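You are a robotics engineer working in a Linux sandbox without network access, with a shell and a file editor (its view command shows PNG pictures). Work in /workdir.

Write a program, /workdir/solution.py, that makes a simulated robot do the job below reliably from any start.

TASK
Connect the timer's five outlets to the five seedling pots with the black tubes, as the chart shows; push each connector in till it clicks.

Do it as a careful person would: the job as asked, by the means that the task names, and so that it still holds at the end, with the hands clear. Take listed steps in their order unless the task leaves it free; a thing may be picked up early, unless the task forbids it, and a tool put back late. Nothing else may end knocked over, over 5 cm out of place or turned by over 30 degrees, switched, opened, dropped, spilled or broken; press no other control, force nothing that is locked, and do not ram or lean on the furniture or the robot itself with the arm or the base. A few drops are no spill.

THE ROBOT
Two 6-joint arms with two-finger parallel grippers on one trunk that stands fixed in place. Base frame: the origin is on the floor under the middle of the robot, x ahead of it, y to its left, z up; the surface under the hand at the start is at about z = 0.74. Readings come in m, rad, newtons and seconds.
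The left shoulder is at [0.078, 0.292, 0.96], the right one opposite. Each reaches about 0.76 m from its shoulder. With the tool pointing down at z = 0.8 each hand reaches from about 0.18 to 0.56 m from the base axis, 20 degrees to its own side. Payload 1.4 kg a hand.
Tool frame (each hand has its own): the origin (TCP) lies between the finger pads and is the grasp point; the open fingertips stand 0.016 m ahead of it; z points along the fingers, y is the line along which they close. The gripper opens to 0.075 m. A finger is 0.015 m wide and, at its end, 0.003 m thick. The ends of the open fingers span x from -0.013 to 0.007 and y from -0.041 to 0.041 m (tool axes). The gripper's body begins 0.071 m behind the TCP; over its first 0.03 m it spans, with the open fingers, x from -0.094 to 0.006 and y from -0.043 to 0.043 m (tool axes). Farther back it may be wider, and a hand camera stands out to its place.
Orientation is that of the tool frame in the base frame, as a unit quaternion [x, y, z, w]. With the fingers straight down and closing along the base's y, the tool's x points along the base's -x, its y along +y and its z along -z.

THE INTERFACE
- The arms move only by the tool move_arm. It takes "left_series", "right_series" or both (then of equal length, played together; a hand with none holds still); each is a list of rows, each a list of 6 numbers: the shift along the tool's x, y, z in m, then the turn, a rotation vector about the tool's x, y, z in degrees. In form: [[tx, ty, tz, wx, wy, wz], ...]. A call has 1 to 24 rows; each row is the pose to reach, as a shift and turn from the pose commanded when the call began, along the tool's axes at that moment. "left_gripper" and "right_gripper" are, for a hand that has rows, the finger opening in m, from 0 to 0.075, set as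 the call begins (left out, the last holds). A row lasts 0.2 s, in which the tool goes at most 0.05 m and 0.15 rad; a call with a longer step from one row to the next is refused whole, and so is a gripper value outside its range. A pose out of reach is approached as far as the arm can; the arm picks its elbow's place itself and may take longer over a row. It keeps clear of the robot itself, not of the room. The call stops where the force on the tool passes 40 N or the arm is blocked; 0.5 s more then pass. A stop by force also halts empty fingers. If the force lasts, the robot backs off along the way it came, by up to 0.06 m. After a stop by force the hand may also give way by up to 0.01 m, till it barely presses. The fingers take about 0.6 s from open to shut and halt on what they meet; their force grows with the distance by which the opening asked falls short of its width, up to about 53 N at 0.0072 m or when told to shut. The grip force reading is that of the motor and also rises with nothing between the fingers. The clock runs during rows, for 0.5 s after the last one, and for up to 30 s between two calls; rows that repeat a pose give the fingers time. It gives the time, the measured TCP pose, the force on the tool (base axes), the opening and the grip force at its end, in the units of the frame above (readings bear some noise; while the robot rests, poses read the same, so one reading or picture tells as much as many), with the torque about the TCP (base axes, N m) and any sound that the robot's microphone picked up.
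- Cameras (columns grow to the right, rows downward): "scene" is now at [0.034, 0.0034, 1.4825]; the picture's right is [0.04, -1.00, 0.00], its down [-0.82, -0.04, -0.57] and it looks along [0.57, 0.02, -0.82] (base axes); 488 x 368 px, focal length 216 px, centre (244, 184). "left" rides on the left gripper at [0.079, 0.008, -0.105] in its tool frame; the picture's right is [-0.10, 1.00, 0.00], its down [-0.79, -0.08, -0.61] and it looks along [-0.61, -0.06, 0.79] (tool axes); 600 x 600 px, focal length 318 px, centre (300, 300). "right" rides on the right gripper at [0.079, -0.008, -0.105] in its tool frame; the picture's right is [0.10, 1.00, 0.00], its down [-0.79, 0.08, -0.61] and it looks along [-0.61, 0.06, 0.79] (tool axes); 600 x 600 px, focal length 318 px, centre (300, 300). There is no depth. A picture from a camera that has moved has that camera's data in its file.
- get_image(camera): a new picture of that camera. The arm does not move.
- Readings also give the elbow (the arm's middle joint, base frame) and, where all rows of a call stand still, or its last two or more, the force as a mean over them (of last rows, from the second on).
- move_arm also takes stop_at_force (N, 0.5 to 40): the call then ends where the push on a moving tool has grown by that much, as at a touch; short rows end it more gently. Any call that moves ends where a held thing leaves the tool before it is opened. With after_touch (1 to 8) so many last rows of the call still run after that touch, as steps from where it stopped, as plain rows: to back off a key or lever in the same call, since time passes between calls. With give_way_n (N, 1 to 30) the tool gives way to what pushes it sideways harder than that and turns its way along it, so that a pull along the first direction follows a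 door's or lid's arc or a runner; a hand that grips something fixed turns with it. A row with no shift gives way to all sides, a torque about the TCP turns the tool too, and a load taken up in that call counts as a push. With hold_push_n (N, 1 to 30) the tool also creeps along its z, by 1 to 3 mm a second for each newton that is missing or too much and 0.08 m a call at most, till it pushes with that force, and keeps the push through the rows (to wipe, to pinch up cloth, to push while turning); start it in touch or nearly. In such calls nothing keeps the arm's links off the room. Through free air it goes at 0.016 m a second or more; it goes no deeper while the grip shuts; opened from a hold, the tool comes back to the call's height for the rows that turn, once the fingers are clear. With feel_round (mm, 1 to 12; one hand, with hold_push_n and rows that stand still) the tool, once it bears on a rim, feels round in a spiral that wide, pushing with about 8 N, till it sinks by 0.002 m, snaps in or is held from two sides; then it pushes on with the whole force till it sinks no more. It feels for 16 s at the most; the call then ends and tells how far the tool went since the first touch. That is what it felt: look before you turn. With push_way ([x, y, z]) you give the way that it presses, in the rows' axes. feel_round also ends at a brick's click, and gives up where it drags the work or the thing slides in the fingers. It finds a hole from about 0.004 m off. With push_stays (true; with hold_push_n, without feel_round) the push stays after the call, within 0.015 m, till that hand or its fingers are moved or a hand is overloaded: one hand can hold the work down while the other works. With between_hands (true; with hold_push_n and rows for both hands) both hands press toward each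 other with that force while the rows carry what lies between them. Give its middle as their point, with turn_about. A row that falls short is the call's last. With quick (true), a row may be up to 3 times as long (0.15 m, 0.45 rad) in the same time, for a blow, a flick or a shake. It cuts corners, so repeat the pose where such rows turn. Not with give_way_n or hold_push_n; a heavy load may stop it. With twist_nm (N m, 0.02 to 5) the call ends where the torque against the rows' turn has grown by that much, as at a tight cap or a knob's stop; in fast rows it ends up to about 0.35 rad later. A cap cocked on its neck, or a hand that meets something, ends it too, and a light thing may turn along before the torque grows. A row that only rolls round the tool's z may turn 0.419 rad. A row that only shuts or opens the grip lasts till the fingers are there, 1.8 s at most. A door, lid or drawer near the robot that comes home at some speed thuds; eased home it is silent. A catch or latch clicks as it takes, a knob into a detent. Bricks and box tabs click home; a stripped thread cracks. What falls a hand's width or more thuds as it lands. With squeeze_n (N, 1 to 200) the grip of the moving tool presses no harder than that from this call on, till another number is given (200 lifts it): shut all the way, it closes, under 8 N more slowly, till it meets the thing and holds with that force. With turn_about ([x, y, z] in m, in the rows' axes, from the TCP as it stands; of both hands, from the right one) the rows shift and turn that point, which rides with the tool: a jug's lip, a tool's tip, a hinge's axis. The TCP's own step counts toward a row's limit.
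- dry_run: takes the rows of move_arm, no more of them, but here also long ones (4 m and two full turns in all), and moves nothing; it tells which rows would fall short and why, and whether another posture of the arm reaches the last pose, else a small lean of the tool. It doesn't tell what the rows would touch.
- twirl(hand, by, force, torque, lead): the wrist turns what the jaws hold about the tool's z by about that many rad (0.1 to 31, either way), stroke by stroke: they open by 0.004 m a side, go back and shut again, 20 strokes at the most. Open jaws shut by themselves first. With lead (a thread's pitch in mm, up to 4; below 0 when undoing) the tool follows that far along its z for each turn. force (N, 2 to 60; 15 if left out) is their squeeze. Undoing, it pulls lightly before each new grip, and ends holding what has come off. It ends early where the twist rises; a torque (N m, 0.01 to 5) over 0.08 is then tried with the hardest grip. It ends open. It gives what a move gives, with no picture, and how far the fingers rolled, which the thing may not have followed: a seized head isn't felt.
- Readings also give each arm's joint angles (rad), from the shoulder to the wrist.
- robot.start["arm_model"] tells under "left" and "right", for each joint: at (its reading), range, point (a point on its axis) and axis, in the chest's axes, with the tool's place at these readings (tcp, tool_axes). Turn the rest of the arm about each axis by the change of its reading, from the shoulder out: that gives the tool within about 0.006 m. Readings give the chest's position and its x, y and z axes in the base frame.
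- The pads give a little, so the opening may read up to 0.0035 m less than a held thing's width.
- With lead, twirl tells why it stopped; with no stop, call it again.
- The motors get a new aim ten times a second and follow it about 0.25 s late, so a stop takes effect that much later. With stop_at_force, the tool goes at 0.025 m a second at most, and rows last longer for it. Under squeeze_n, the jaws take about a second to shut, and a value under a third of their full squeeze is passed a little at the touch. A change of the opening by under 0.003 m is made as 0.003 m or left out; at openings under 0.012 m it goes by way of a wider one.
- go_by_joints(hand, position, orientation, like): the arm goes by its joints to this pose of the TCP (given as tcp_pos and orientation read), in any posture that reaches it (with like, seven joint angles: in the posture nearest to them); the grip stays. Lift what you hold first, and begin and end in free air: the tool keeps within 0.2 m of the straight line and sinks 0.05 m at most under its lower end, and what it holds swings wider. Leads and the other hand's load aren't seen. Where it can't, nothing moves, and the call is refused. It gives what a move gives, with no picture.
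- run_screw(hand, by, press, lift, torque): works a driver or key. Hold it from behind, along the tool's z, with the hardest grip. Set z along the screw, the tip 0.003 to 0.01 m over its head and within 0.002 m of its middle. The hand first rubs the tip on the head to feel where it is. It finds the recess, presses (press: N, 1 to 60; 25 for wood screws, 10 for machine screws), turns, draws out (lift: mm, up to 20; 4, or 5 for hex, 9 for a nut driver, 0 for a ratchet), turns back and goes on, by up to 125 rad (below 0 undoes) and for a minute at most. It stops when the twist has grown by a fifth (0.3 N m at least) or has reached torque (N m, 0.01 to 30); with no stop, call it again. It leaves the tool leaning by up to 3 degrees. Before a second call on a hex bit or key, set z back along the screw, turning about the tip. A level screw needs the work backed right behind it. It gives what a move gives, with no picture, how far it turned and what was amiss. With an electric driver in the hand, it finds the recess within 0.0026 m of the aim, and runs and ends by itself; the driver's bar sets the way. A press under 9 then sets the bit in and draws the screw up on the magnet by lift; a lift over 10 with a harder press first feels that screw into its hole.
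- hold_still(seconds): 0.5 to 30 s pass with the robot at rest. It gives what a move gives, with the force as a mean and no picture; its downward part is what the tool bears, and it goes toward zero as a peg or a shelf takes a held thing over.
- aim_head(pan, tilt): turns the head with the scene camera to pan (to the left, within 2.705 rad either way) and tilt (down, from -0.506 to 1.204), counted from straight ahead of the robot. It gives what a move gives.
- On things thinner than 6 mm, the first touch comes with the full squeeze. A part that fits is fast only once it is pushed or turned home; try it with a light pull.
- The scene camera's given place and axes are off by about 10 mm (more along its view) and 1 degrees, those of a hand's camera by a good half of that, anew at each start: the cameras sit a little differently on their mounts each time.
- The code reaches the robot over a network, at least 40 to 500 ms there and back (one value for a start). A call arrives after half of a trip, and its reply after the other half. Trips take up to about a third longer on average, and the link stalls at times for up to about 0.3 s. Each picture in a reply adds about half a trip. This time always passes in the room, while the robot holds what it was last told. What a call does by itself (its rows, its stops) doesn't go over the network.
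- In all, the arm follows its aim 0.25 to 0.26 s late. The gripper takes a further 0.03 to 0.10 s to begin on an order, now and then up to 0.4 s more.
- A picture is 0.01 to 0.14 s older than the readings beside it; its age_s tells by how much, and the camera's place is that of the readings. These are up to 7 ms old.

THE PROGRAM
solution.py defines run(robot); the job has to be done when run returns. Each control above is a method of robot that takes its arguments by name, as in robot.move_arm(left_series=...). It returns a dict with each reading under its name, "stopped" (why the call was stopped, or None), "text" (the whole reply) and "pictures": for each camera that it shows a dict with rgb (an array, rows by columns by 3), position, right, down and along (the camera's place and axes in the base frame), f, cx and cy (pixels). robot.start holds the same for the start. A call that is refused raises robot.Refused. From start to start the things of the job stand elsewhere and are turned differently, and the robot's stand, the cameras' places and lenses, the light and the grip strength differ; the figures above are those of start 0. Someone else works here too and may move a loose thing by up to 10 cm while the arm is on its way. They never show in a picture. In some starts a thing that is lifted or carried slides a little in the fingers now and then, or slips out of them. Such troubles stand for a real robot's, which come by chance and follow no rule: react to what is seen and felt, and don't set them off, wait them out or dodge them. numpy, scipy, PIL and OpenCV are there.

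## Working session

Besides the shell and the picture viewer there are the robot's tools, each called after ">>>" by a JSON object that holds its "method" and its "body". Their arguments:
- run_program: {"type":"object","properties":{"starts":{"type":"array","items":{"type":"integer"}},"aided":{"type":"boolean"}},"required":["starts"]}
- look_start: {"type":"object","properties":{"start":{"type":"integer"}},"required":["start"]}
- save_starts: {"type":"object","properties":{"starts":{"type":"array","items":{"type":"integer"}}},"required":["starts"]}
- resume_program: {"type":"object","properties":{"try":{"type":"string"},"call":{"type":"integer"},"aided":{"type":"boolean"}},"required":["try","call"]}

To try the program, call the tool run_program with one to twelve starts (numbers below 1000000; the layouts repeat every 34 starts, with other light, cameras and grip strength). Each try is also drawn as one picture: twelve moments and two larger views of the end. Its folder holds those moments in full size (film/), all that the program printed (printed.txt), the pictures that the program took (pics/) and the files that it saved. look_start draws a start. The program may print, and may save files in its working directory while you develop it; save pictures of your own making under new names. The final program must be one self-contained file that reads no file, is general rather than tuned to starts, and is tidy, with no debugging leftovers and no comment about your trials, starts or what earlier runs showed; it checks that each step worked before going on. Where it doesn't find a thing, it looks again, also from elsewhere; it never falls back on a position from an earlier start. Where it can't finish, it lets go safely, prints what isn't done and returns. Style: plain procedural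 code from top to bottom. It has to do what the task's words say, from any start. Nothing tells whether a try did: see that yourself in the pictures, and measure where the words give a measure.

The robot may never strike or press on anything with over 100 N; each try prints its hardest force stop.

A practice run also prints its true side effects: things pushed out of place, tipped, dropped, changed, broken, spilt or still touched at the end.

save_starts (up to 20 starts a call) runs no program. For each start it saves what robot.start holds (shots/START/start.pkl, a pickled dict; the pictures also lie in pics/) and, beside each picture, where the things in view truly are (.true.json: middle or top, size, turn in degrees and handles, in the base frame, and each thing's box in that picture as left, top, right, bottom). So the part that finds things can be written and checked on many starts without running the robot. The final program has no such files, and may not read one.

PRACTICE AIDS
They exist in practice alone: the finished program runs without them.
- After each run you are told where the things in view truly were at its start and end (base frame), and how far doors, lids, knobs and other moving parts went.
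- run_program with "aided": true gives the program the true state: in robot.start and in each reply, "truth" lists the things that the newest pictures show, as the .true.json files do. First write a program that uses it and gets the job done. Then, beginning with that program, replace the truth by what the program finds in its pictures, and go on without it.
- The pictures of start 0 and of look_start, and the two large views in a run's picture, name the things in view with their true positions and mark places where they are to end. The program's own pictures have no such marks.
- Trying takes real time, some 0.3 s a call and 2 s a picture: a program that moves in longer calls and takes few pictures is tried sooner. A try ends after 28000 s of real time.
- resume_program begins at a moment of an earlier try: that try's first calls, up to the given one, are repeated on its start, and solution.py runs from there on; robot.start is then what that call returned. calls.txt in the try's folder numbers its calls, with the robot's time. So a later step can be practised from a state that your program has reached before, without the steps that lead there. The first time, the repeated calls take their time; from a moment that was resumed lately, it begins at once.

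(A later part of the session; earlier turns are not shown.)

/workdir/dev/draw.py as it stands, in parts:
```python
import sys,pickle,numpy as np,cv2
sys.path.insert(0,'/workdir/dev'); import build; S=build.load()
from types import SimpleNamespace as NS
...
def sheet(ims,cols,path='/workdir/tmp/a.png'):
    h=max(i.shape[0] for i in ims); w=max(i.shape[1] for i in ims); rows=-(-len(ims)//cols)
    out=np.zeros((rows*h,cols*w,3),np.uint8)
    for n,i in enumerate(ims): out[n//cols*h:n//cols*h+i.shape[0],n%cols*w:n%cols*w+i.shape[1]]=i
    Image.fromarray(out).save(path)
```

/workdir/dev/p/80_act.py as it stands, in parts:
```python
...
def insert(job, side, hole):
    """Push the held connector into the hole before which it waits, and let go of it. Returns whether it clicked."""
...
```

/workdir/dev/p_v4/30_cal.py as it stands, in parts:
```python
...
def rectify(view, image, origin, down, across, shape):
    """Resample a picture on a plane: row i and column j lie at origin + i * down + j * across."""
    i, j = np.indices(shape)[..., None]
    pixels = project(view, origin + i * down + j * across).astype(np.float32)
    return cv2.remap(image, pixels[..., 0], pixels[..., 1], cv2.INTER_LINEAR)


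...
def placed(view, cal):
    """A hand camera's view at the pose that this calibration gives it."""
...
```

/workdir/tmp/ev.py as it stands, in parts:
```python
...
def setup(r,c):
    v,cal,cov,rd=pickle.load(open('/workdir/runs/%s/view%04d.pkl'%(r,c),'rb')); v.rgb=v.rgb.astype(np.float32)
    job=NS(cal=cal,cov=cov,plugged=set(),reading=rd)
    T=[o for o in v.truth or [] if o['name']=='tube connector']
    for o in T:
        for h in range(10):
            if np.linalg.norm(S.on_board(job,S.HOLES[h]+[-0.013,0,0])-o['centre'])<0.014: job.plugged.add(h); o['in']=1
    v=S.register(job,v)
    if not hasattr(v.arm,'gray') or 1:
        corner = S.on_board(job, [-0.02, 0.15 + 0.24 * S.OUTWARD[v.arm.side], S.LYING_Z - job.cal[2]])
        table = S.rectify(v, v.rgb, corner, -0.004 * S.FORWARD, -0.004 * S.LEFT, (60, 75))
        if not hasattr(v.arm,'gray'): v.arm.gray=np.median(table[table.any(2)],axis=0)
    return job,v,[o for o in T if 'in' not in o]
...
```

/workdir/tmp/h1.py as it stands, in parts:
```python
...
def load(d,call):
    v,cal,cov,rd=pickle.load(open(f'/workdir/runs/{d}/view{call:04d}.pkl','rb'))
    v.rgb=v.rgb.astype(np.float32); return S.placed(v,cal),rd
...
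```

>>> {"method": "run_program", "body": {"starts": [0,2,5,12,23,31], "aided": true}}

```text
start 0: the program ran to its end; ended at 652 s after 343 calls; force stops 0; side effects: none; picture: runs/023_start0/film.png
truly, at the start (base frame, m): drip tube middle [0.294, 0.009, 0.743]; tube connector middle [0.294, 0.263, 0.746], turned 0.0 degrees; tube connector middle [0.295, -0.245, 0.746], turned -180.0 degrees; drip tube middle [0.336, 0.051, 0.743]; tube connector middle [0.34, 0.305, 0.746], turned -1.0 degrees; tube connector middle [0.332, -0.203, 0.746], turned 179.0 degrees; drip tube middle [0.381, 0.158, 0.744]; tube connector middle [0.384, 0.411, 0.746], turned 2.0 degrees; tube connector middle [0.379, -0.095, 0.746], turned -177.0 degrees; drip tube middle [0.391, 0.062, 0.743]; tube connector middle [0.355, 0.313, 0.746], turned 10.0 degrees; tube connector middle [0.408, -0.191, 0.746], turned -177.0 degrees; drip tube middle [0.462, 0.083, 0.743]; tube connector middle [0.445, 0.336, 0.746], turned 4.0 degrees; tube connector middle [0.48, -0.171, 0.746], turned -176.0 degrees
truly, at the end (base frame, m): drip tube middle [0.368, 0.17, 0.765]; tube connector middle [0.49, 0.054, 0.776], turned -90.0 degrees; tube connector middle [0.492, 0.255, 0.808], turned -90.0 degrees; drip tube middle [0.373, -0.12, 0.77]; tube connector middle [0.492, -0.245, 0.808], turned -90.0 degrees; tube connector middle [0.491, 0.017, 0.776], turned -88.0 degrees; drip tube middle [0.367, 0.241, 0.771]; tube connector middle [0.491, 0.126, 0.776], turned -91.0 degrees; tube connector middle [0.492, 0.34, 0.808], turned -90.0 degrees; drip tube middle [0.373, -0.049, 0.767]; tube connector middle [0.492, -0.16, 0.808], turned -90.0 degrees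; tube connector middle [0.49, 0.09, 0.776], turned -89.0 degrees; drip tube middle [0.377, 0.032, 0.761]; tube connector middle [0.49, 0.162, 0.776], turned -90.0 degrees; tube connector middle [0.492, -0.075, 0.808], turned -89.0 degrees; brown sampler box lid flap middle [0.445, 0.613, 0.741], turned to -0.0 degrees (shut 90.0, open 0.0)
truly, parts that move: brown sampler box lid flap turns from 90 (shut) to 0 (open) degrees: 0 at the start, 0 to 0 on the way, -0 at the end; brown sampler box right lid wing turns from 90 (shut) to 0 (open) degrees: 0 at the start, 0 to 0 on the way, 0 at the end; brown sampler box lid turns from 90 (shut) to 0 (open) degrees: 0 at the start, 0 to 0 on the way, -0 at the end; brown sampler box left lid wing turns from 90 (shut) to 0 (open) degrees: 0 at the start, 0 to 0 on the way, 0 at the end; brown sampler box right back ear turns from 90 (shut) to 0 (open) degrees: 0 at the start, 0 to 0 on the way, 0 at the end
All five lines are connected.
plugged 10 time 647.9

start 2: the program ran to its end; ended at 761 s after 434 calls; force stops 0; side effects: none; picture: runs/023_start2/film.png
truly, at the start (base frame, m): drip tube middle [0.231, -0.133, 0.743]; tube connector middle [0.24, 0.121, 0.746], turned -2.0 degrees; tube connector middle [0.221, -0.386, 0.746], turned 178.0 degrees; drip tube middle [0.287, 0.022, 0.744]; tube connector middle [0.301, 0.274, 0.746], turned 6.0 degrees; tube connector middle [0.275, -0.229, 0.746], turned -174.0 degrees; drip tube middle [0.29, -0.051, 0.743]; tube connector middle [0.28, 0.203, 0.746], turned 0.0 degrees; tube connector middle [0.303, -0.304, 0.746], turned -177.0 degrees; drip tube middle [0.351, -0.069, 0.743]; tube connector middle [0.343, 0.185, 0.746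], turned 2.0 degrees; tube connector middle [0.359, -0.323, 0.746], turned -178.0 degrees; drip tube middle [0.43, -0.029, 0.743]; tube connector middle [0.432, 0.225, 0.746], turned -1.0 degrees; tube connector middle [0.428, -0.283, 0.746], turned 179.0 degrees; brown sampler box lid flap middle [0.395, 0.463, 0.741], turned to 0.0 degrees (shut 90.0, open 0.0)
truly, at the end (base frame, m): drip tube middle [0.319, 0.025, 0.765]; tube connector middle [0.44, -0.096, 0.776], turned -90.0 degrees; tube connector middle [0.442, 0.105, 0.808], turned -91.0 degrees; drip tube middle [0.317, 0.094, 0.77]; tube connector middle [0.441, -0.024, 0.775], turned -90.0 degrees; tube connector middle [0.442, 0.19, 0.808], turned -90.0 degrees; drip tube middle [0.322, -0.195, 0.766]; tube connector middle [0.442, -0.31, 0.808], turned -90.0 degrees; tube connector middle [0.441, -0.06, 0.776], turned -89.0 degrees; drip tube middle [0.324, -0.125, 0.765]; tube connector middle [0.442, -0.225, 0.808], turned -89.0 degrees; tube connector middle [0.44, 0.012, 0.776], turned -89.0 degrees; drip tube middle [0.324, -0.273, 0.771]; tube connector middle [0.442, -0.395, 0.808], turned -90.0 degrees; tube connector middle [0.441, -0.133, 0.776], turned -88.0 degrees; brown sampler box right lid wing middle [0.299, 0.561, 0.741], turned to 0.0 degrees (shut 90.0, open 0.0)
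truly, parts that move: brown sampler box lid flap turns from 90 (shut) to 0 (open) degrees: 0 at the start, 0 to 0 on the way, -0 at the end; brown sampler box right lid wing turns from 90 (shut) to 0 (open) degrees: 0 at the start, 0 to 0 on the way, 0 at the end; brown sampler box lid turns from 90 (shut) to 0 (open) degrees: 0 at the start, 0 to 0 on the way, 0 at the end; brown sampler box right back ear turns from 90 (shut) to 0 (open) degrees: 0 at the start, 0 to 0 on the way, 0 at the end; brown sampler box back wall turns from 90 (shut) to 0 (open) degrees: -0 at the start, -0 to -0 on the way, -0 at the end
All five lines are connected.
plugged 10 time 756.9

start 5: the program ran to its end; ended at 723 s after 402 calls; force stops 0; side effects: none; picture: runs/023_start5/film.png
truly, at the start (base frame, m): drip tube middle [0.282, -0.029, 0.743]; tube connector middle [0.282, 0.225, 0.746], turned 0.0 degrees; tube connector middle [0.282, -0.283, 0.746], turned 180.0 degrees; drip tube middle [0.315, -0.105, 0.743]; tube connector middle [0.308, 0.149, 0.746], turned 2.0 degrees; tube connector middle [0.322, -0.359, 0.746], turned -179.0 degrees; drip tube middle [0.417, -0.188, 0.743]; tube connector middle [0.386, 0.062, 0.746], turned 1.0 degrees; tube connector middle [0.446, -0.44, 0.746], turned -176.0 degrees; drip tube middle [0.362, -0.086, 0.744]; tube connector middle [0.366, 0.167, 0.746], turned 0.0 degrees; tube connector middle [0.379, -0.339, 0.747], turned -170.0 degrees; drip tube middle [0.417, -0.149, 0.745]; tube connector middle [0.456, 0.1, 0.746], turned -1.0 degrees; tube connector middle [0.354, -0.394, 0.747], turned 176.0 degrees; brown sampler box lid flap middle [0.445, 0.463, 0.741], turned to 0.0 degrees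 (shut 90.0, open 0.0)
truly, at the end (base frame, m): drip tube middle [0.369, 0.098, 0.765]; tube connector middle [0.491, -0.024, 0.775], turned -91.0 degrees; tube connector middle [0.492, 0.19, 0.808], turned -90.0 degrees; drip tube middle [0.372, -0.193, 0.768]; tube connector middle [0.491, -0.06, 0.776], turned -89.0 degrees; drip tube middle [0.372, -0.12, 0.766]; tube connector middle [0.492, -0.225, 0.807], turned -90.0 degrees; tube connector middle [0.491, 0.012, 0.776], turned -90.0 degrees; drip tube middle [0.373, -0.271, 0.771]; tube connector middle [0.492, -0.395, 0.808], turned -90.0 degrees; tube connector middle [0.491, -0.133, 0.776], turned -89.0 degrees; drip tube middle [0.396, -0.007, 0.767]; tube connector middle [0.49, -0.097, 0.776], turned -89.0 degrees; tube connector middle [0.492, 0.105, 0.808], turned -90.0 degrees; brown sampler box right lid wing middle [0.349, 0.561, 0.741], turned to 0.0 degrees (shut 90.0, open 0.0); brown sampler box lid flap middle [0.445, 0.463, 0.741], turned to -0.0 degrees (shut 90.0, open 0.0)
truly, parts that move: brown sampler box lid flap turns from 90 (shut) to 0 (open) degrees: 0 at the start, 0 to 0 on the way, -0 at the end; brown sampler box right lid wing turns from 90 (shut) to 0 (open) degrees: 0 at the start, 0 to 0 on the way, 0 at the end; brown sampler box lid turns from 90 (shut) to 0 (open) degrees: 0 at the start, 0 to 0 on the way, 0 at the end; brown sampler box right back ear turns from 90 (shut) to 0 (open) degrees: 0 at the start, 0 to 0 on the way, 0 at the end
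All five lines are connected.
plugged 10 time 719.0

start 12: the program crashed; ended at 1124 s after 727 calls; force stops 1, the hardest at 40 N; side effects: drip tube4 a on the floor; drip tube4 b on the floor; drip tube5 a on the floor; drip tube5 b on the floor; picture: runs/023_start12/film.png
truly, at the start (base frame, m): drip tube middle [0.31, 0.041, 0.743]; tube connector middle [0.307, 0.294, 0.746], turned -2.0 degrees; tube connector middle [0.319, -0.213, 0.746], turned 180.0 degrees; drip tube middle [0.366, 0.187, 0.745]; tube connector middle [0.338, 0.438, 0.746], turned 0.0 degrees; tube connector middle [0.452, -0.046, 0.753], turned -145.0 degrees; drip tube middle [0.425, 0.193, 0.746]; tube connector middle [0.461, 0.444, 0.746], turned -1.0 degrees; tube connector middle [0.373, -0.055, 0.746], turned 166.0 degrees; drip tube middle [0.408, 0.182, 0.746]; tube connector middle [0.394, 0.436, 0.746], turned -1.0 degrees; tube connector middle [0.448, -0.069, 0.746], turned -172.0 degrees; drip tube middle [0.429, 0.054, 0.743]; tube connector middle [0.462, 0.303, 0.746], turned 3.0 degrees; tube connector middle [0.391, -0.195, 0.746], turned 178.0 degrees
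truly, at the end (base frame, m): drip tube middle [0.371, 0.089, 0.765]; tube connector middle [0.49, 0.213, 0.775], turned -92.0 degrees; tube connector middle [0.492, -0.025, 0.808], turned -90.0 degrees; drip tube middle [0.286, 0.248, 0.704]; tube connector middle [0.489, 0.177, 0.776], turned -93.0 degrees; drip tube middle [0.367, 0.216, 0.767]; tube connector middle [0.491, 0.104, 0.775], turned -86.0 degrees; tube connector middle [0.492, 0.305, 0.807], turned -96.0 degrees; drip tube middle [0.192, 0.271, 0.007]; tube connector middle [0.32, 0.418, 0.008], turned -29.0 degrees; drip tube middle [0.222, 0.604, 0.006]; tube connector middle [0.307, 0.429, 0.007], turned 154.0 degrees; brown sampler box lid flap middle [0.445, 0.663, 0.741], turned to -0.0 degrees (shut 90.0, open 0.0); brown sampler box right lid wing middle [0.349, 0.761, 0.741], turned to 0.0 degrees (shut 90.0, open 0.0); brown sampler box lid middle [0.445, 0.765, 0.741], turned to -0.0 degrees (shut 90.0, open 0.0)
truly, parts that move: brown sampler box lid flap turns from 90 (shut) to 0 (open) degrees: 0 at the start, 0 to 0 on the way, -0 at the end; brown sampler box right lid wing turns from 90 (shut) to 0 (open) degrees: 0 at the start, 0 to 0 on the way, 0 at the end; brown sampler box lid turns from 90 (shut) to 0 (open) degrees: 0 at the start, 0 to 0 on the way, -0 at the end
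Not done: too many attempts have failed
plugged 5 time 1118.7
Traceback (most recent call last):
  File "solution.py", line 1146, in run
    move(job, {side: parking(job, side) for side in SIDES}, WIDE)
    ~~~~^^^^^^^^^^^^^^^^^^^^^^^^^^^^^^^^^^^^^^^^^^^^^^^^^^^^^^^^^
  File "solution.py", line 259, in move
    move(job, {side: routes[side][-1:]}, free=False, rest=rest)
    ~~~~^^^^^^^^^^^^^^^^^^^^^^^^^^^^^^^^^^^^^^^^^^^^^^^^^^^^^^^
  File "solution.py", line 251, in move
    done = play(job, {side: path + path[-1:] * rest for side, (path, _) in led.items()}, grip, min(0.047, 1.5 * speed))
  File "solution.py", line 209, in play
    if job.reading['time_s'] > MAXTIME and grip != WIDE: raise GiveUp('time')  #D
                                                         ^^^^^^^^^^^^^^^^^^^^
<run_path>.GiveUp: time

start 23: the program ran to its end; ended at 705 s after 341 calls; force stops 0; side effects: none; picture: runs/023_start23/film.png
truly, at the start (base frame, m): drip tube middle [0.345, 0.04, 0.743]; tube connector middle [0.327, 0.293, 0.746], turned 2.0 degrees; tube connector middle [0.354, -0.213, 0.746], turned 177.0 degrees; drip tube middle [0.313, -0.079, 0.744]; tube connector middle [0.4, 0.143, 0.747], turned -41.0 degrees; tube connector middle [0.346, -0.319, 0.746], turned -159.0 degrees; drip tube middle [0.369, -0.102, 0.743]; tube connector middle [0.365, 0.153, 0.746], turned 1.0 degrees; tube connector middle [0.373, -0.356, 0.746], turned -179.0 degrees; drip tube middle [0.428, -0.14, 0.743]; tube connector middle [0.43, 0.114, 0.746], turned 0.0 degrees; tube connector middle [0.426, -0.394, 0.746], turned 180.0 degrees; drip tube middle [0.458, -0.066, 0.743]; tube connector middle [0.464, 0.188, 0.746], turned -1.0 degrees; tube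 connector middle [0.452, -0.32, 0.746], turned 179.0 degrees
truly, at the end (base frame, m): drip tube middle [0.368, 0.145, 0.769]; tube connector middle [0.491, 0.026, 0.775], turned -90.0 degrees; tube connector middle [0.492, 0.24, 0.808], turned -91.0 degrees; drip tube middle [0.373, -0.145, 0.767]; tube connector middle [0.492, -0.26, 0.808], turned -90.0 degrees; tube connector middle [0.49, -0.011, 0.776], turned -89.0 degrees; drip tube middle [0.373, -0.222, 0.77]; tube connector middle [0.492, -0.345, 0.808], turned -90.0 degrees; tube connector middle [0.491, -0.083, 0.776], turned -88.0 degrees; drip tube middle [0.368, 0.06, 0.764]; tube connector middle [0.49, -0.046, 0.776], turned -90.0 degrees; tube connector middle [0.492, 0.155, 0.808], turned -90.0 degrees; drip tube middle [0.375, -0.079, 0.766]; tube connector middle [0.492, -0.175, 0.808], turned -90.0 degrees; tube connector middle [0.49, 0.061, 0.776], turned -89.0 degrees; brown sampler box right lid wing middle [0.349, 0.611, 0.741], turned to 0.0 degrees (shut 90.0, open 0.0)
truly, parts that move: brown sampler box right lid wing turns from 90 (shut) to 0 (open) degrees: 0 at the start, 0 to 0 on the way, 0 at the end; brown sampler box lid flap turns from 90 (shut) to 0 (open) degrees: 0 at the start, 0 to 0 on the way, 0 at the end; brown sampler box lid turns from 90 (shut) to 0 (open) degrees: 0 at the start, 0 to 0 on the way, 0 at the end; brown sampler box right back ear turns from 90 (shut) to 0 (open) degrees: 0 at the start, 0 to 0 on the way, 0 at the end; brown sampler box left lid wing turns from 90 (shut) to 0 (open) degrees: 0 at the start, 0 to 0 on the way, 0 at the end; brown sampler box back wall turns from 90 (shut) to 0 (open) degrees: -0 at the start, -0 to -0 on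 the way, -0 at the end
All five lines are connected.
plugged 10 time 700.4

start 31: the program ran to its end; ended at 1006 s after 571 calls; force stops 1, the hardest at 40 N; side effects: none; picture: runs/023_start31/film.png
truly, at the start (base frame, m): drip tube middle [0.25, -0.124, 0.743]; tube connector middle [0.261, 0.13, 0.746], turned -3.0 degrees; tube connector middle [0.238, -0.377, 0.746], turned 177.0 degrees; drip tube middle [0.28, -0.061, 0.743]; tube connector middle [0.27, 0.193, 0.746], turned 2.0 degrees; tube connector middle [0.29, -0.314, 0.746], turned -178.0 degrees; drip tube middle [0.372, 0.035, 0.746]; tube connector middle [0.407, 0.286, 0.746], turned -16.0 degrees; tube connector middle [0.325, -0.213, 0.746], turned 162.0 degrees; drip tube middle [0.363, -0.125, 0.745]; tube connector middle [0.39, 0.128, 0.746], turned -5.0 degrees; tube connector middle [0.329, -0.376, 0.746], turned 171.0 degrees; drip tube middle [0.431, -0.036, 0.743]; tube connector middle [0.434, 0.218, 0.746], turned -1.0 degrees; tube connector middle [0.429, -0.29, 0.746], turned 179.0 degrees; brown sampler box lid flap middle [0.395, 0.513, 0.741], turned to 0.0 degrees (shut 90.0, open 0.0)
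truly, at the end (base frame, m): drip tube middle [0.29, -0.08, 0.746]; tube connector middle [0.439, 0.061, 0.776], turned -88.0 degrees; drip tube middle [0.358, 0.066, 0.766]; tube connector middle [0.44, 0.025, 0.775], turned -89.0 degrees; tube connector middle [0.436, 0.236, 0.805], turned -79.0 degrees; drip tube middle [0.415, -0.13, 0.789]; tube connector middle [0.439, -0.046, 0.775], turned -93.0 degrees; drip tube middle [0.361, -0.399, 0.698]; tube connector middle [0.442, -0.282, 0.746], turned -164.0 degrees; drip tube middle [0.35, -0.062, 0.759]; tube connector middle [0.406, -0.043, 0.781], turned 113.0 degrees; tube connector middle [0.306, -0.272, 0.746], turned 3.0 degrees; brown sampler box right lid wing middle [0.299, 0.611, 0.741], turned to 0.0 degrees (shut 90.0, open 0.0); brown sampler box lid flap middle [0.395, 0.513, 0.741], turned to -0.0 degrees (shut 90.0, open 0.0); brown sampler box lid middle [0.395, 0.614, 0.741], turned to -0.0 degrees (shut 90.0, open 0.0); brown sampler box right back ear middle [0.289, 0.721, 0.741], turned to 0.0 degrees (shut 90.0, open 0.0)
truly, parts that move: brown sampler box lid flap turns from 90 (shut) to 0 (open) degrees: 0 at the start, 0 to 0 on the way, -0 at the end; brown sampler box right lid wing turns from 90 (shut) to 0 (open) degrees: 0 at the start, 0 to 0 on the way, 0 at the end; brown sampler box lid turns from 90 (shut) to 0 (open) degrees: -0 at the start, -0 to -0 on the way, -0 at the end; brown sampler box right back ear turns from 90 (shut) to 0 (open) degrees: 0 at the start, 0 to 0 on the way, 0 at the end
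Not done: too many attempts have failed
plugged 1 time 1002.1
```

```bash
cd /workdir && cat > dev/sm.py <<'E'
import sys,re,glob
def summary(d,full=False):
    out=[];line=''
    for l in open(d+'/log.txt'):
        l=re.sub(r'np\.float\d+|array|namespace','',l.rstrip()); s=re.sub(r'\s+',' ',l.strip())
        if l.startswith('LINES'): out.append(s)
        elif l.startswith('SURVEY'):
            if line: out.append(line)
            m=re.match(r'SURVEY (\d+) t ([\d.]+) plugged (set\(\)|\{.*?\}) (.*)',s)
            n=len(re.findall(r'\d+',m[3])); line='t%d f%s p%d%s'%(float(m[2]),m[1],n,'!' if int(m[1])+n!=10 else '')
            if full: out.append('      '+m[4].replace("'",'').replace(' 0 y',' y').replace(' -0 y',' y'))
        elif l.startswith('PICK'):
            m=re.match(r'PICK (\(.*?\)) (\w+) (\S+) (\S+) (\S+) call (\d+)',s)
            line+=' #%s %s%s'%(m[6],m[2][0].upper(),re.sub(r' -?0 y',' y',m[1]))+('' if (m[3],m[4],m[5])==('0','36.0','0') else '[%s %d %s]'%(m[3],float(m[4]),m[5]))
        elif s.startswith('hover'): line+=' h' if 'None' not in s else ' NOHOVER'
        elif s.startswith('grip'): line+=' g%.1f'%(1000*float(s.split()[1]))
        elif s.startswith('held'):
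            w=s.split(); a,y,z,sc=float(w[2]),float(w[4]),float(w[6]),float(w[8]); ok=sc>0.45 and abs(y)<1.9 and -4.1<z<4.5 and abs(a)<6
            line+='' if ok else ' UNFIT(%s %s %s %s)'%(a,y,z,sc)
        elif l.startswith('LAND'): line+=' land'+re.sub(r' -?0 y.*?\)',')',s.split(None,2)[2]).replace(' True','')
        elif l.startswith('INSERT'): line+=' IN%s'%s.split()[2]
        elif s.startswith('touch'): line+=' s'
        elif s.startswith('stroke'): line+='.'
        elif s.startswith('push'): line+='P'+('!' if 'snap' in s else '')
        elif s.startswith('TETHER'): line+=' T%d'%float(s.split()[1])
        elif s.startswith('lay down'): line+=' lay'+re.sub(r' -?0 y',' y',s[12:]).replace(' c0.00','')
        elif s.startswith('LOST'): line+=' LOST'
        elif s.startswith('ASTRAY'): line+=' ASTRAY'
        elif s.startswith('mate') and full: line+=' '+s.replace("'",'').replace(' 0 y',' y').replace(' -0 y',' y')
        elif s.startswith('call'):
            t=s.split('[',1)[1]
            if 'snap' in t and t.count("', '")==0: continue
            k=[w for w in ('pop','thud','body','out of reach','force','left the tool','blocked','slid') if w in t]
            line+=' <%s:%s>'%(s.split()[1],','.join(k) or t[:60])
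        elif not l.startswith('   ') and not l.startswith('board'): line+=' | '+s[:150]
        elif re.match(r'[A-Z]{4}',s): line+=' '+s[:100]
    return out+[line]
if __name__=='__main__':
    full='-f' in sys.argv
    for a in sys.argv[1:]:
        for d in sorted(glob.glob('/workdir/runs/%s'%(a if '_' in a else a+'_*'))):
            print('==',d.split('/')[-1]); print('\n'.join(summary(d,full)))
E
python3 dev/sm.py 023_start0 023_start2 023_start5 023_start23
```

```text
== 023_start0
LINES [(0, 7, 'left'), (3, 6, 'left'), (1, 5, 'left'), (2, 8, 'right'), (4, 9, 'right')] [0.4978 0.0951 0.7752 0.0106]
t44 f10 p0 #28 L(-59 245 y95 c0.06) h g12.6 land0 (-125 -288) -4.12 IN0 s..P!
t110 f9 p1 #58 R(-111 -350 y-73 c0.04) h g12.6 T498 IN7 s..P!
t158 f8 p2 #85 L(-210 172 y91 c0.06)[-15 36 0] h g12.6 land3 (-155 324) -4.04 IN3 s.....P!
t225 f7 p3 #117 L(-88 345 -1 y74 c0.10) h g12.6 T498 IN6 s....P!
t279 f6 p4 #146 L(-149 222 -1 y100 c0.05)[-15 36 0] h g0.0
t301 f6 p4 #159 L(-120 322 -1 y88 c0.09) h g12.6 land1 (-125 396 -1 y75 c0.00) -4.28 IN1 s....P!
t361 f5 p5 #189 L(-130 423 -1 y69 c0.05) h g12.6 T495 IN5 s...P!
t411 f4 p6 #217 R(-96 -275 y-83 c0.06)[15 36 0] h g12.6 land2 (-140 -360) -4.16 IN2 s....P!
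t475 f3 p7 #250 R(-128 -381 -1 y-79 c0.04) h g12.6 T499 IN8 s...P!
t525 f2 p8 #278 R(-173 -291 -1 y-84 c0.07)[15 36 0] h g12.6 land4 (-95 -382 -1 y-75 c0.00) -3.52 IN4 s......P!
t591 f1 p9 #312 R(-114 -448 -1 y-65 c0.86) h g12.6 T494 IN9 s.....P!
t647 f0 p10
== 023_start2
LINES [(3, 6, 'left'), (1, 5, 'left'), (0, 7, 'right'), (2, 8, 'right'), (4, 9, 'right')] [ 0.4633 -0.0633 0.7752 -0.0081]
t39 f10 p0 #28 L(-215 181 y88 c0.07)[180 36 0] h g12.5 lay(-79 212 y76)
t65 f10 p0 #43 L(-79 208 y74 c0.17) h g12.5 land3 (-110 324) -4.24 IN3 s.....P!
t126 f9 p1 #75 L(-105 348 y64 c0.12) h g12.5 T500 IN6 s...P!
t174 f8 p2 #103 L(-152 325 y69 c0.07) h g12.5 land1 (-125 396) -4.28 IN1 s....P!
t229 f7 p3 #133 L(-158 417 y76 c0.08) h g12.5 T499 IN5 s...P!
t276 f6 p4 #161 R(-95 -262 y-88 c0.10) h g12.5 land0 (-125 -288) -4.27 IN0 s............ s..P!
t372 f5 p5 #209 R(-129 -314 y-80 c0.10) h g12.5 T497 IN7 s...P!
t419 f4 p6 #237 R(-155 -241 y-69 c0.08) h g12.5 land2 (-125 -360) -4.28 IN2 s...P!
t473 f3 p7 #267 R(-143 -380 y-68 c0.04) h g12.5 T496 IN8 s...P!
t520 f2 p8 #295 R(-25 -222 y-90 c0.14)[0 36 28] h g10.9 lay(-113 -277 y-98)
t544 f2 p8 #310 R(-128 -274 y-110 c0.63)[15 36 0] h h g12.7 UNFIT(-0.3 -4.0 6.8 0.64) lay(-110 -324 y-88)
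t576 f2 p8 #328 R(-117 -311 y-89 c0.12)[-15 36 0] h g11.2 UNFIT(-0.3 0.8 6.6 0.74) lay(-115 -371 y-90)
t600 f2 p8 #344 R(-118 -370 y-94 c0.13) h g12.5 UNFIT(-0.2 0.8 5.2 0.7) lay(-84 -389 y-86)
t627 f2 p8 #360 R(-83 -385 y-81 c0.08) h g12.5 UNFIT(-0.2 0.6 4.6 0.66) lay(-108 -486 y-92)
t652 f2 p8 #376 R(-106 -479 y-91 c0.11) h g12.5 land4 (-170 -382) -3.32 IN4 s...P!
t707 f1 p9 #404 R(-133 -451 y-66 c0.95) h g12.5 T491 IN9 s....P!
t756 f0 p10
== 023_start5
LINES [(3, 6, 'left'), (1, 5, 'left'), (0, 7, 'right'), (2, 8, 'right'), (4, 9, 'right')] [ 0.5105 -0.0618 0.7752 0.0005]
t40 f10 p0 #28 L(-49 159 y89 c0.06)[-15 36 0] h g12.6 land3 (-125 324) -4.28 IN3 s......P!
t106 f9 p1 #63 L(-96 342 y80 c0.08) h g12.4 T497 IN6 s...P!
t153 f8 p2 #91 L(-223 284 y90 c0.04)[-15 36 0] h g12.6 land1 (-125 396) -4.28 IN1 s............ s.. s...P!
t260 f7 p3 #148 L(-169 417 y82 c0.06) h g12.6 T496 IN5 s...P!
t308 f6 p4 #176 R(-58 -370 y-85 c0.04) h g12.6 land0 (-155 -263) -3.56 IN0 s....P!
t364 f5 p5 #206 R(-133 -307 y-69 c0.09) h g12.6 T496 IN7 s.........P!
t429 f4 p6 #240 R(-182 -299 y-88 c0.10) h g12.6 land2 (-125 -360) -4.28 IN2 s.. s....P!
t504 f3 p7 #284 R(-124 -380 y-65 c0.02) h g12.4 T495 IN8 s............ s...P!
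t595 f2 p8 #335 R(-116 -282 y-80 c0.06) h g12.6 land4 (-95 -382) -3.52 IN4 s....P!
t649 f1 p9 #365 R(-95 -445 y-61 c0.77) h g12.6 T495 IN9 s...........P!
t719 f0 p10
== 023_start23
LINES [(3, 6, 'left'), (1, 5, 'left'), (0, 7, 'right'), (2, 8, 'right'), (4, 9, 'right')] [ 0.5032 -0.0073 0.7754 0.0091]
t49 f10 p0 #28 L(-75 122 y90 c0.06)[-15 36 0] h g12.6 land3 (-125 324) -4.28 IN3 s.....P!
t121 f9 p1 #60 L(-118 339 y72 c0.09) h g12.4 T497 IN6 s....P!
t180 f8 p2 #89 L(-178 303 y92 c0.06) h g12.4 land1 (-125 396) -4.28 IN1 s....P!
t248 f7 p3 #119 L(-132 419 y67 c0.08) h g12.4 T496 IN5 s....P!
t307 f6 p4 #148 R(-52 -309 y-91 c0.08)[15 36 0] h g12.4 land0 (-95 -288) -4.12 IN0 s..P!
t370 f5 p5 #179 R(-98 -309 y-71 c0.13) h g12.4 T496 IN7 s...P!
t426 f4 p6 #207 R(-163 -302 y-74 c0.09) h g12.4 land2 (-95 -360) -4.04 IN2 s...P!
t490 f3 p7 #237 R(-136 -382 y-68 c0.09) h g12.6 <248:left the tool> T408 LOST
t518 f3 p7 #253 R(-141 -389 y-70 c0.06)[-15 36 0] h g12.6 T496 IN8 s.....P!
t581 f2 p8 #283 R(-131 -343 y-88 c0.08) h g12.4 land4 (-95 -382) -3.52 IN4 s....P!
t644 f1 p9 #312 R(-139 -455 y-67 c0.71) h g12.4 T493 IN9 s...P!
t700 f0 p10
```

```bash
cd /workdir && python3 dev/sm.py 023_start12 | head -30;  python3 dev/sm.py 023_start31 | head -40
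```

```text
== 023_start12
LINES [(0, 7, 'left'), (3, 6, 'left'), (1, 5, 'left'), (2, 8, 'right'), (4, 9, 'right')] [ 0.4935 0.1367 0.7755 -0.005 ]
t38 f10 p0 #28 L(-198 153 -1 y88 c0.03) h g12.5 land0 (-155 -288 -1 y-75 c0.00) -4.04 IN0 s....P!
t102 f9 p1 #60 R(-129 -294 -1 y-54 c0.18) h g12.5 T499 IN7 s..........P!
t166 f8 p2 #95 L(-43 304 -1 y89 c0.09)[-15 36 0] h g12.5 land3 (-80 324 -1 y75 c0.00) -3.56 IN3 s....P!
t222 f7 p3 #126 L(-28 341 -1 y49 c0.08) h g12.5 T496 IN6 s....P!
t270 f6 p4 #155 L(-171 316 -1 y103 c0.09) h g12.5 land1 (-125 396 -1 y75 c0.00) -4.28 IN1 s.....P!
t326 f5 p5 #186 L(-166 419 -1 y76 c0.05) h g12.5 T494 IN5 s......P!
t379 f4 p6 #217 R(-57 -206 -1 y-84 c0.09)[160 36 0] h g12.5 lay(-79 -257 -1 y-92)
t400 f4 p6 #232 R(-113 -335 -1 y-92 c0.11)[15 36 0] h g12.5 land2 (-140 -360 -1 y-75 c0.00) -4.16 IN2 s... UNFIT(-1.0 3.8 -2.2 0.71) lay(-112 87 -1 y86)
t462 f4 p6 #270 R(-84 -358 -1 y-87 c0.12)[15 36 0] h g12.5 land2 (-125 -335 -1 y-75 c0.00) -3.48 IN2 s. ASTRAY ASTRAY lay(-158 114 -1 y94) ASTRAY
t521 f4 p6 #308 R(-100 -392 -1 y-63 c0.08) ASTRAY h g12.5 land2 (-80 -335 -1 y-75 c0.00) -3.7 IN2 ASTRAY s. lay(-82 14 -1 y90) ASTRAY
t577 f4 p6 #345 R(-129 -395 -1 y-66 c0.07) h g12.5 land2 (-110 -360 -1 y-75 c0.00) -3.99 IN2 ASTRAY UNFIT(-0.3 -1.8 -9.6 0.73) lay(-80 89 -1 y86) ASTRAY
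t619 f4 p6 #370 R(-113 -393 -1 y-54 c0.04)[-15 36 0] h g12.5 land2 (-80 -335 -1 y-75 c0.00) -3.7 IN2 ASTRAY ASTRAY UNFIT(0.8 4.0 -2.2 0.65) lay(-113 114 -1 y94) ASTRAY
t666 f4 p6 #400 R(-138 -440 -1 y-64 c1.01) h g12.5 land2 (-80 -335 -1 y-75 c0.00) -3.7 IN2 ASTRAY UNFIT(-0.6 -3.0 -6.2 0.62) lay(-144 110 -1 y98)
t708 f4 p6 #424 R(-127 -392 -1 y-77 c0.11)[15 36 0] h g12.5 land2 (-170 -360 -1 y-75 c0.00) -3.92 IN2 lay(-64 15 -1 y74)
t752 f3 p6! #452 R(-156 -342 -1 y-66 c0.08) h g12.5 UNFIT(0.8 -0.2 -4.2 0.66) lay(-55 -349 -1 y-80)
t774 f3 p6! #468 R(-47 -336 -1 y-86 c0.12)[15 36 0] ASTRAY h g12.5 land2 (-140 -360 -1 y-75 c0.00) -4.16 IN2 ASTRAY UNFIT(-0.1 1.8 7.0 0.6) lay(-158 110 -1 y92) ASTRAY
t822 f4 p6 #497 R(-158 -436 -1 y-1 c0.64)[-30 36 0] h g0.0
t843 f4 p6 #510 R(-158 -436 -1 y-1 c0.63) h
t854 f4 p6 #517 L(-49 18 -1 y75 c0.33) h g11.5 UNFIT(-0.1 4.0 5.0 0.52) lay(-111 184 -1 y94) <528:thud>
t878 f3 p6! #533 R(-139 -342 -1 y-85 c0.09)[15 36 0] h g12.5 land2 (-170 -360 -1 y-75 c0.00) -3.92 IN2 ASTRAY ASTRAY s.. UNFIT(0.5 1.0 -10.0 0.73) lay(-93 83 -1 y80) <566:force> <568:out of reach>
t936 f3 p6! #571 L(-123 72 -1 y49 c0.45) h g12.5 land2 (-125 360 -1 y75 c0.00) -4.28 False <583:pop> ASTRAY lay(-91 -129 -1 y-86)
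t982 f3 p5! #595 L(-55 305 -1 y18 c0.03) h g12.5 T522 lay(-106 469 -1 y92)
t1010 f3 p5! #613 L(-92 440 -1 y55 c0.04) h g12.5 T519 lay(-129 468 -1 y94) <628:thud>
t1036 f1 p5! #631 L(-128 455 -1 y28 c0.05) h g12.5 T521 lay(-73 470 -1 y88) <646:thud> <647:thud>
t1063 f0 p5!
t1065 f0 p5!
t1068 f0 p5!
t1070 f0 p5!
== 023_start31
LINES [(3, 6, 'left'), (1, 5, 'left'), (0, 7, 'right'), (2, 8, 'right'), (4, 9, 'right')] [ 0.465 -0.017 0.7753 -0.0238]
t43 f10 p0 #28 L(-48 296 y73 c0.15) h g12.5 land3 (-125 324) -4.28 IN3 s...P!
t103 f9 p1 #58 L(-97 335 y69 c0.14) h g22.6 lay(-126 364 y88)
t134 f9 p1 #73 L(-122 361 y84 c0.82) h g0.0
t157 f9 p1 #86 L(-120 364 y80 c0.49)[-15 36 0] h g10.9 T496 IN6 s...P!
t208 f8 p2 #114 L(-185 202 y88 c0.08)[-30 36 0] h g12.2 land1 (-125 396) -4.28 IN1 s...P!
t266 f7 p3 #143 L(-159 414 y70 c0.07) h g12.5 T497 IN5 s...P!
t319 f6 p4 #171 R(-216 -367 y-93 c0.05) h g12.5 land0 (-125 -288) -4.28 IN0 s...P!
t379 f5 p5 #200 R(-136 -305 y-68 c0.05) h g12.5 T496 IN7 s...P!
t430 f4 p6 #228 R(-106 -147 y-91 c0.32)[30 36 0] h g12.5 land2 (-125 -360) -4.28 <239:pop> IN2 lay(-136 110 y90) <253:left the tool> LOST
t487 f3 p5! #259 R(-118 16 y45 c0.36) h h g11.2 UNFIT(-1.2 1.0 -4.4 0.73) lay(-134 -328 y-92)
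t520 f3 p5! #278 R(-127 -324 y22 c0.07)[15 36 0] h g10.9 T525 lay(-76 -249 y90) <293:blocked> <297:body,out of reach>
t565 f1 p5! #300 L(-20 229 y89 c0.20)[180 12 28] h g10.9 lay(-82 287 y76) <313:body,out of reach>
t595 f3 p5! #316 R(-129 283 y94 c0.50) <318:body,out of reach> h <322:body,out of reach> <324:body,out of reach>
t611 f3 p5! #327 R(-37 -210 y-79 c0.16)[0 36 10] <328:body,out of reach> h <333:body,out of reach>
t624 f3 p5! #336 L(-121 315 y87 c0.27) NOHOVER <341:body,out of reach>
t639 f2 p5! #344 R(-128 298 y102 c0.11)[-30 36 0] <346:body,out of reach> NOHOVER <351:body,out of reach>
t658 f3 p5! #354 R(-119 290 y107 c0.39)[0 36 -10] <356:body,out of reach> h <359:body,out of reach> h <364:body,out of reach>
t679 f3 p5! #367 L(-119 289 y107 c0.44)[0 12 0] h h g12.7 lay(-182 327 y100) <382:body,out of reach>
t712 f3 p2! #385 R(-44 -169 y-76 c0.11) h g12.5 T509 lay(-93 -263 y-92)
t748 f3 p2! #404 R(-95 -254 y-94 c0.10)[15 36 0] h g12.5 T514 lay(-131 -258 y-96)
t778 f3 p2! #422 R(-130 -254 y-82 c0.14) h g12.5 T512 lay(-93 -285 y-92)
t809 f3 p2! #440 R(-166 222 y101 c0.31) h g0.0
t834 f3 p2! #454 R(-93 -276 y-89 c0.13) h g12.5 T514 lay(-114 -343 y-94)
t866 f3 p2! #472 R(-152 167 y96 c0.08) h g12.5 <485:pop,force> T351 <487:blocked> lay(-62 -3 y90)
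t919 f3 p1!
t923 f3 p1!
t926 f3 p1!
t930 f3 p1!
t933 f3 p1!
t937 f3 p1!
t940 f3 p1!
t943 f3 p1!
t947 f3 p1!
t950 f3 p1!
t953 f3 p1!
t956 f3 p1!
t960 f5 p1!
t963 f5 p1!
```

```bash
cd /workdir && cat > dev/vw.py <<'E'
import sys; sys.path.insert(0,'/workdir/dev')
from draw import *
import glob
def top(run,calls,scale=0.0012):
    """Mosaic of both overhead views rectified on the table."""
    out=None
    for c in calls:
        v,cal,cov,rd=pickle.load(open('/workdir/runs/%s/view%04d.pkl'%(run,c),'rb')); v.rgb=v.rgb.astype(np.float32); v=S.placed(v,cal)
        n=(int(0.42/scale),int(1.2/scale))
        im=S.rectify(v,v.rgb,np.r_[cal[0]+0.08,cal[1]+0.56,0.75],-S.FORWARD*scale,-S.LEFT*scale,n)
        if out is None: out=im
        else: out[:,int(0.6/scale):]=im[:,int(0.6/scale):]
    out=np.clip(out*1.2,0,255).astype(np.uint8); cv2.putText(out,'%s %d'%(run,calls[0]),(5,15),0,0.5,(255,255,0)); return out
if __name__=='__main__':
    run=sys.argv[1]; have=sorted(int(f[-8:-4]) for f in glob.glob('/workdir/runs/%s/view*.pkl'%run)); ims=[]
    for a in sys.argv[2:]:
        if a[0]=='s':   # survey just before this call
            c=max(c for c in have if c<=int(a[1:]) and c-1 in have); ims.append(top(run,[c-1,c],0.0016))
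        else:
            c=max(c for c in have if c<=int(a)); v=pickle.load(open('/workdir/runs/%s/view%04d.pkl'%(run,c),'rb'))[0]
            im=np.ascontiguousarray(v.rgb[::-1,::-1][150:]); cv2.putText(im,str(c),(5,15),0,0.5,(255,255,0)); ims.append(im)
    sheet(ims,2)
E
python3 dev/vw.py 023_start31 s28 s58 s73 s114 s171 s200 s228 s259 s278 s300; grep -n "call 23[0-9]\|call 24[0-9]" runs/023_start31/log.txt | cut -c1-250; sed -n 232,246p runs/023_start31/calls.txt | cut -c1-150
```

```text
245:   holes right call 230 [4, 8, 9] of 12 dots
247:   hover ('(-106 -146 -0 y-91 c0.01)', array([-0.2,  0.6,  0. ]), np.float64(0.88)) call 230
249:   held ahead -0.7 aside 1.2 above -0.2 score 0.57 call 238
251:   call 239 t 451.2 ['heard: pop']
252:   moved left call 241 t 454.4 err [-1.  -1.3  0.8] surprise [11. -7.  2. -1.  6.  9.] [-1 -1  1  1 -1 -1]
253:INSERT right 2 t 462.4 call 243
254:   moved right call 244 t 464.2 err [ -5.8 -11.2  -7.9] surprise [-2. 12.  1. 37. 12. -9.] [-1 -1  1 -1 -1 -1]
255:   holes right call 245 [4] of 7 dots
257:   held ahead -0.7 aside -0.6 above -1.0 score 0.6 call 245
258:   moved right call 246 t 466.1 err [ -5.  -11.5  -8.3] surprise [-5. 14.  0. 35.  8. -7.] [-1 -1  1 -1 -1 -1]
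259:   holes right call 247 [4] of 8 dots
261:   held ahead -0.7 aside -0.4 above -1.2 score 0.58 call 247
262:   moved right call 248 t 468.1 err [-3.9 -7.2 -4.9] surprise [-2.  7.  2. 24.  7. -8.] [-1 -1  1 -1 -1 -1]
263:   holes right call 249 [4] of 7 dots
265:   held ahead -0.7 aside -0.8 above -1.4 score 0.59 call 249
232 438.9 s move_arm
233 439.9 s move_arm
234 440.9 s move_arm
235 442.0 s move_arm
236 443.6 s move_arm
237 445.1 s move_arm
238 445.4 s get_image
239 451.2 s move_arm
240 453.4 s move_arm
241 454.4 s move_arm
242 460.0 s move_arm
243 462.4 s move_arm
244 464.2 s move_arm
245 464.5 s get_image
246 466.1 s move_arm
```

View /workdir/tmp/a.png

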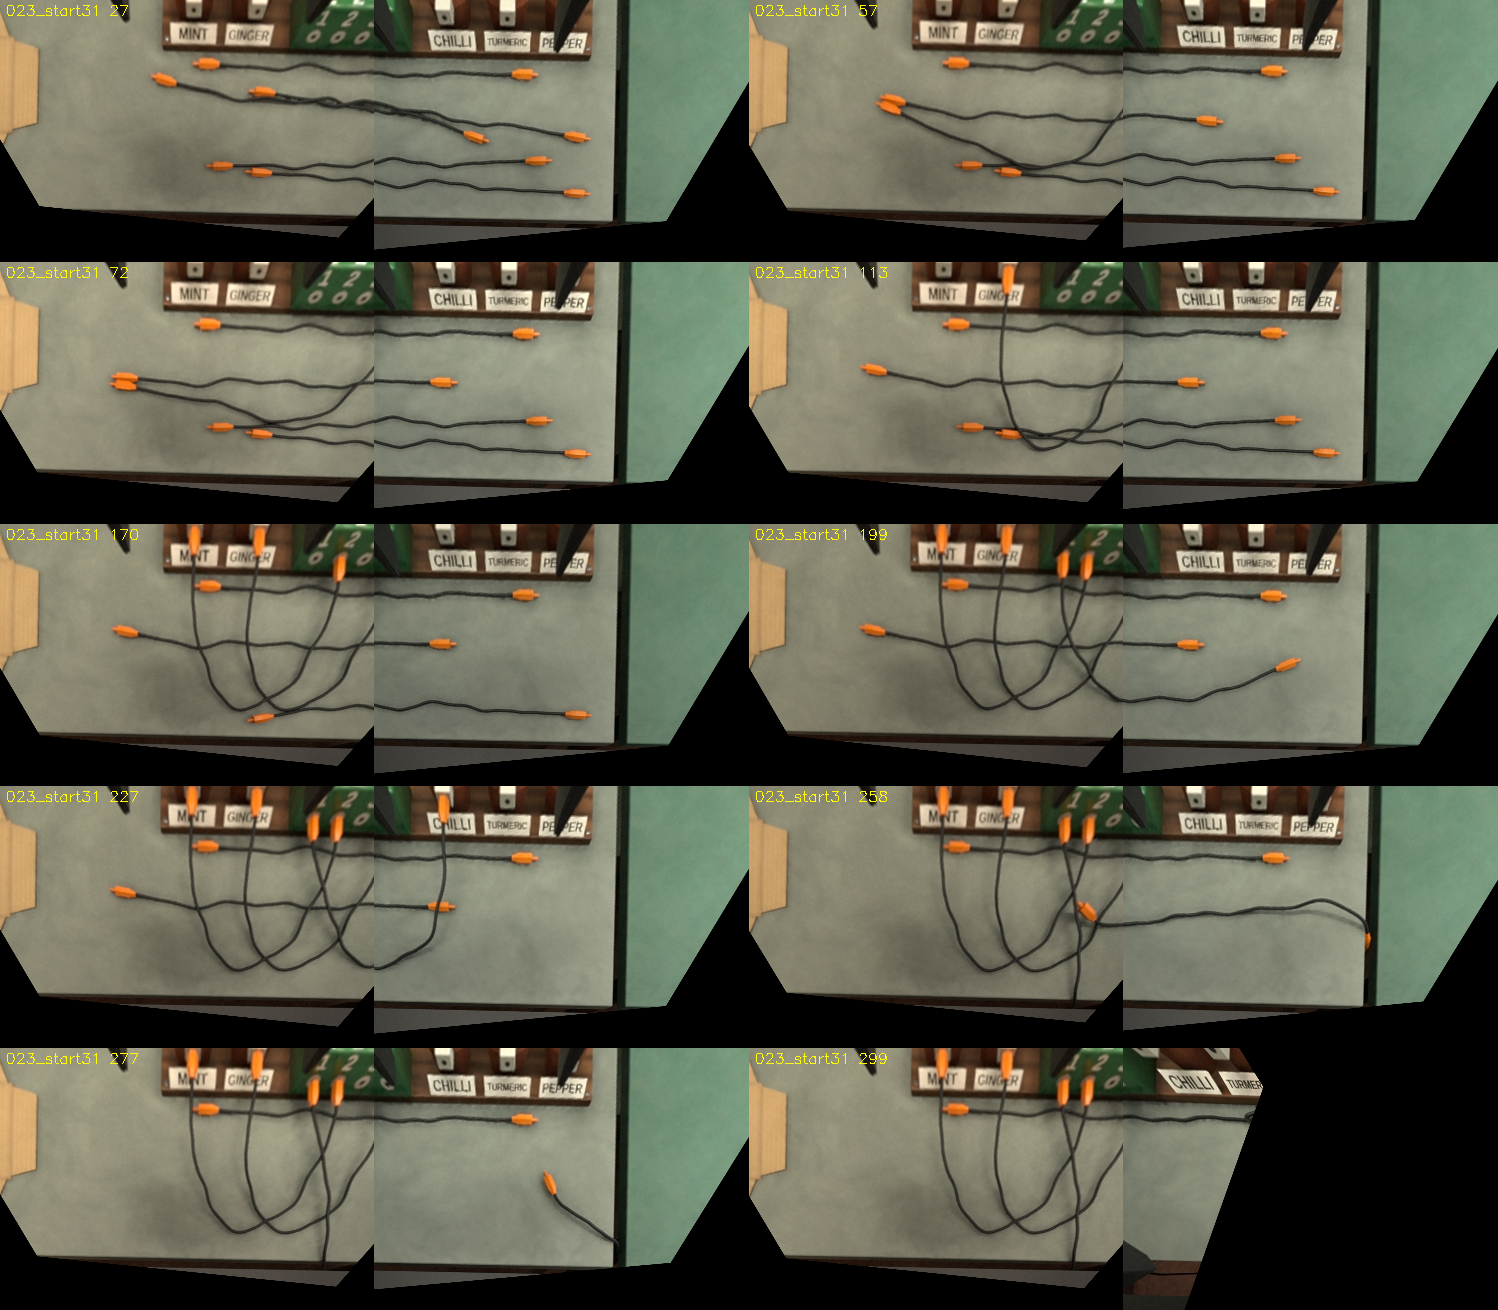

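```bash
cd /workdir && python3 dev/vw.py 023_start31 230 238 245 251; cp tmp/a.png tmp/b.png; python3 dev/vw.py 023_start12 s28 s217 s232 s270 s424 s452 s497 s533 s571 s595 s613 s631; grep -A14 "INSERT right 2 t" runs/023_start12/log.txt | grep -v -E "holes|absorbed" | head -50 | cut -c1-200
```

```text
INSERT right 2 t 428.2 call 247
   moved right call 248 t 429.8 err [-3.4 -4.  -3.9] surprise [-1. -4. 20.  7. -7. -2.] [-1 -1  1  1 -1 -1]
   held ahead -1.0 aside -0.4 above 0.2 score 0.63 call 249
   moved right call 250 t 431.3 err [ 4.3 -0.6  7.2] surprise [ -4.  -6. -12.   3.   6.  -3.] [-1 -1 -1  1  1 -1]
   held ahead -1.0 aside -0.8 above -1.4 score 0.7 call 251
   touch [-1.6  0.7 -3.7] level -2.0
   stroke [-0.7  1.3] drag 0.8 side 0.0 -> [-2.3 -0.4  5. ]
   stroke [-0.7 -5.3] drag 0.0 side -0.0 -> [-2.7 -0.6  4.4]
   stroke [-0.7  1.3] drag 2.6 side -0.0 -> [-1.6  3.2 17.8]
   moved right call 260 t 446.8 err [1.8 2.3 9.1] surprise [  1. -27.  28. -21.   2.  -0.] [-1 -1 -1  1  1  1]
--
INSERT right 2 t 489.4 call 284
   moved right call 285 t 491.0 err [-3.1 -1.5 -2.5] surprise [  3. -12.  32.  -6.  -1.   4.] [-1 -1  1  1 -1 -1]
   held ahead -0.3 aside -0.2 above -0.6 score 0.66 call 286
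   moved right call 287 t 492.4 err [-1.4 -2.8  3.5] surprise [  0. -19.  25.   2.  -3.   4.] [-1 -1 -1  1  0 -1]
   held ahead -0.3 aside -0.2 above -0.4 score 0.66 call 288
   touch [-0.6  1.2 -2. ] level -2.3
   stroke [-0.7 -5.6] drag 0.8 side 0.0 -> [ -1.7  -2.1 -13.7]
   moved right call 295 t 502.8 err [-0.5 -3.1  5.5] surprise [ -2. -48.  77. -30.   3.   3.] [-1 -1 -1  1  1  1]
   ASTRAY right [ -2. -48.  77. -30.   3.   3.] call 295
   held ahead -0.3 aside 0.0 above 0.6 score 0.66 call 297
--
INSERT right 2 t 549.1 call 323
   moved right call 324 t 550.5 err [ 3.2 -4.6 -7.6] surprise [-10.  -7.  46. -33.   2.   3.] [-1 -1 -1  1 -1 -1]
   ASTRAY right [-10.  -7.  46. -33.   2.   3.] call 324
   held ahead 0.2 aside -0.2 above -1.4 score 0.7 call 326
   moved right call 327 t 552.9 err [ 2.8 -2.8 11.7] surprise [ -7.  -4. -36.  36. -13.  -9.] [-1 -1 -1  1  0 -1]
   held ahead 0.2 aside 0.4 above -0.6 score 0.77 call 328
   touch [ 6.2 -2.2 -0.5] level -4.4
   stroke [-0.7 -7.7] drag 0.8 side 0.0 -> [6.8 0.1 7.7]
   moved right call 335 t 563.3 err [ 1.   2.1 12.5] surprise [ -1. -15. -15.  14.  -5.  -2.] [-1 -1 -1  1  1  1]
   held ahead 0.2 aside 0.2 above -0.8 score 0.75 call 336
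--
INSERT right 2 t 603.5 call 359
   moved right call 360 t 605.1 err [-1.4 -3.7 11.4] surprise [   0. -112.  184.  -92.    6.   -0.] [-1 -1 -1  1 -1 -1]
   ASTRAY right [   0. -112.  184.  -92.    6.   -0.] call 360
   held ahead -0.3 aside -1.8 above -9.6 score 0.73 call 362
   lay down at (-80 89 -1 y86 c0.00)
   moved left call 363 t 607.4 err [ 1.9  1.  -0.5] surprise [ 1.  4. -1. -7.  2.  1.] [-1  1 -1  1 -1 -1]
   moved left call 367 t 618.7 err [-2.1 -2.2 -0.4] surprise [ 10.  -5.   5. -15.   5.   6.] [ 1 -1  1  0  1  1]
   moved right call 367 t 618.7 err [10.1  8.5  5.9] surprise [ -3.  42. -68.  11.  -2.  -9.] [-1 -1  1  1  1  1]
   ASTRAY right [ -3.  42. -68.  11.  -2.  -9.] call 367
   seated {0: [np.float32(0.87), np.float32(1.0)], 1: [np.float32(1.0), np.float32(1.0)], 3: [np.float32(1.0), np.float32(1.0)], 5: [np.float32(1.0), np.float32(0.7)], 6: [np.float32(1.0), np.float32(
--
INSERT right 2 t 645.9 call 384
   moved right call 385 t 647.3 err [-11.5 -12.9 -13.1] surprise [   4. -117.  281. -132.   -1.    7.] [-1 -1 -1  1 -1 -1]
   ASTRAY right [   4. -117.  281. -132.   -1.    7.] call 385
   held ahead 0.8 aside -0.2 above -0.6 score 0.61 call 387
   moved right call 388 t 650.0 err [-1.9 -5.9 -6. ] surprise [ -3.  -8.  35.  -6. -10.  -3.] [-1 -1  1  1  0  1]
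   held ahead 0.8 aside -1.2 above -1.4 score 0.62 call 389
```

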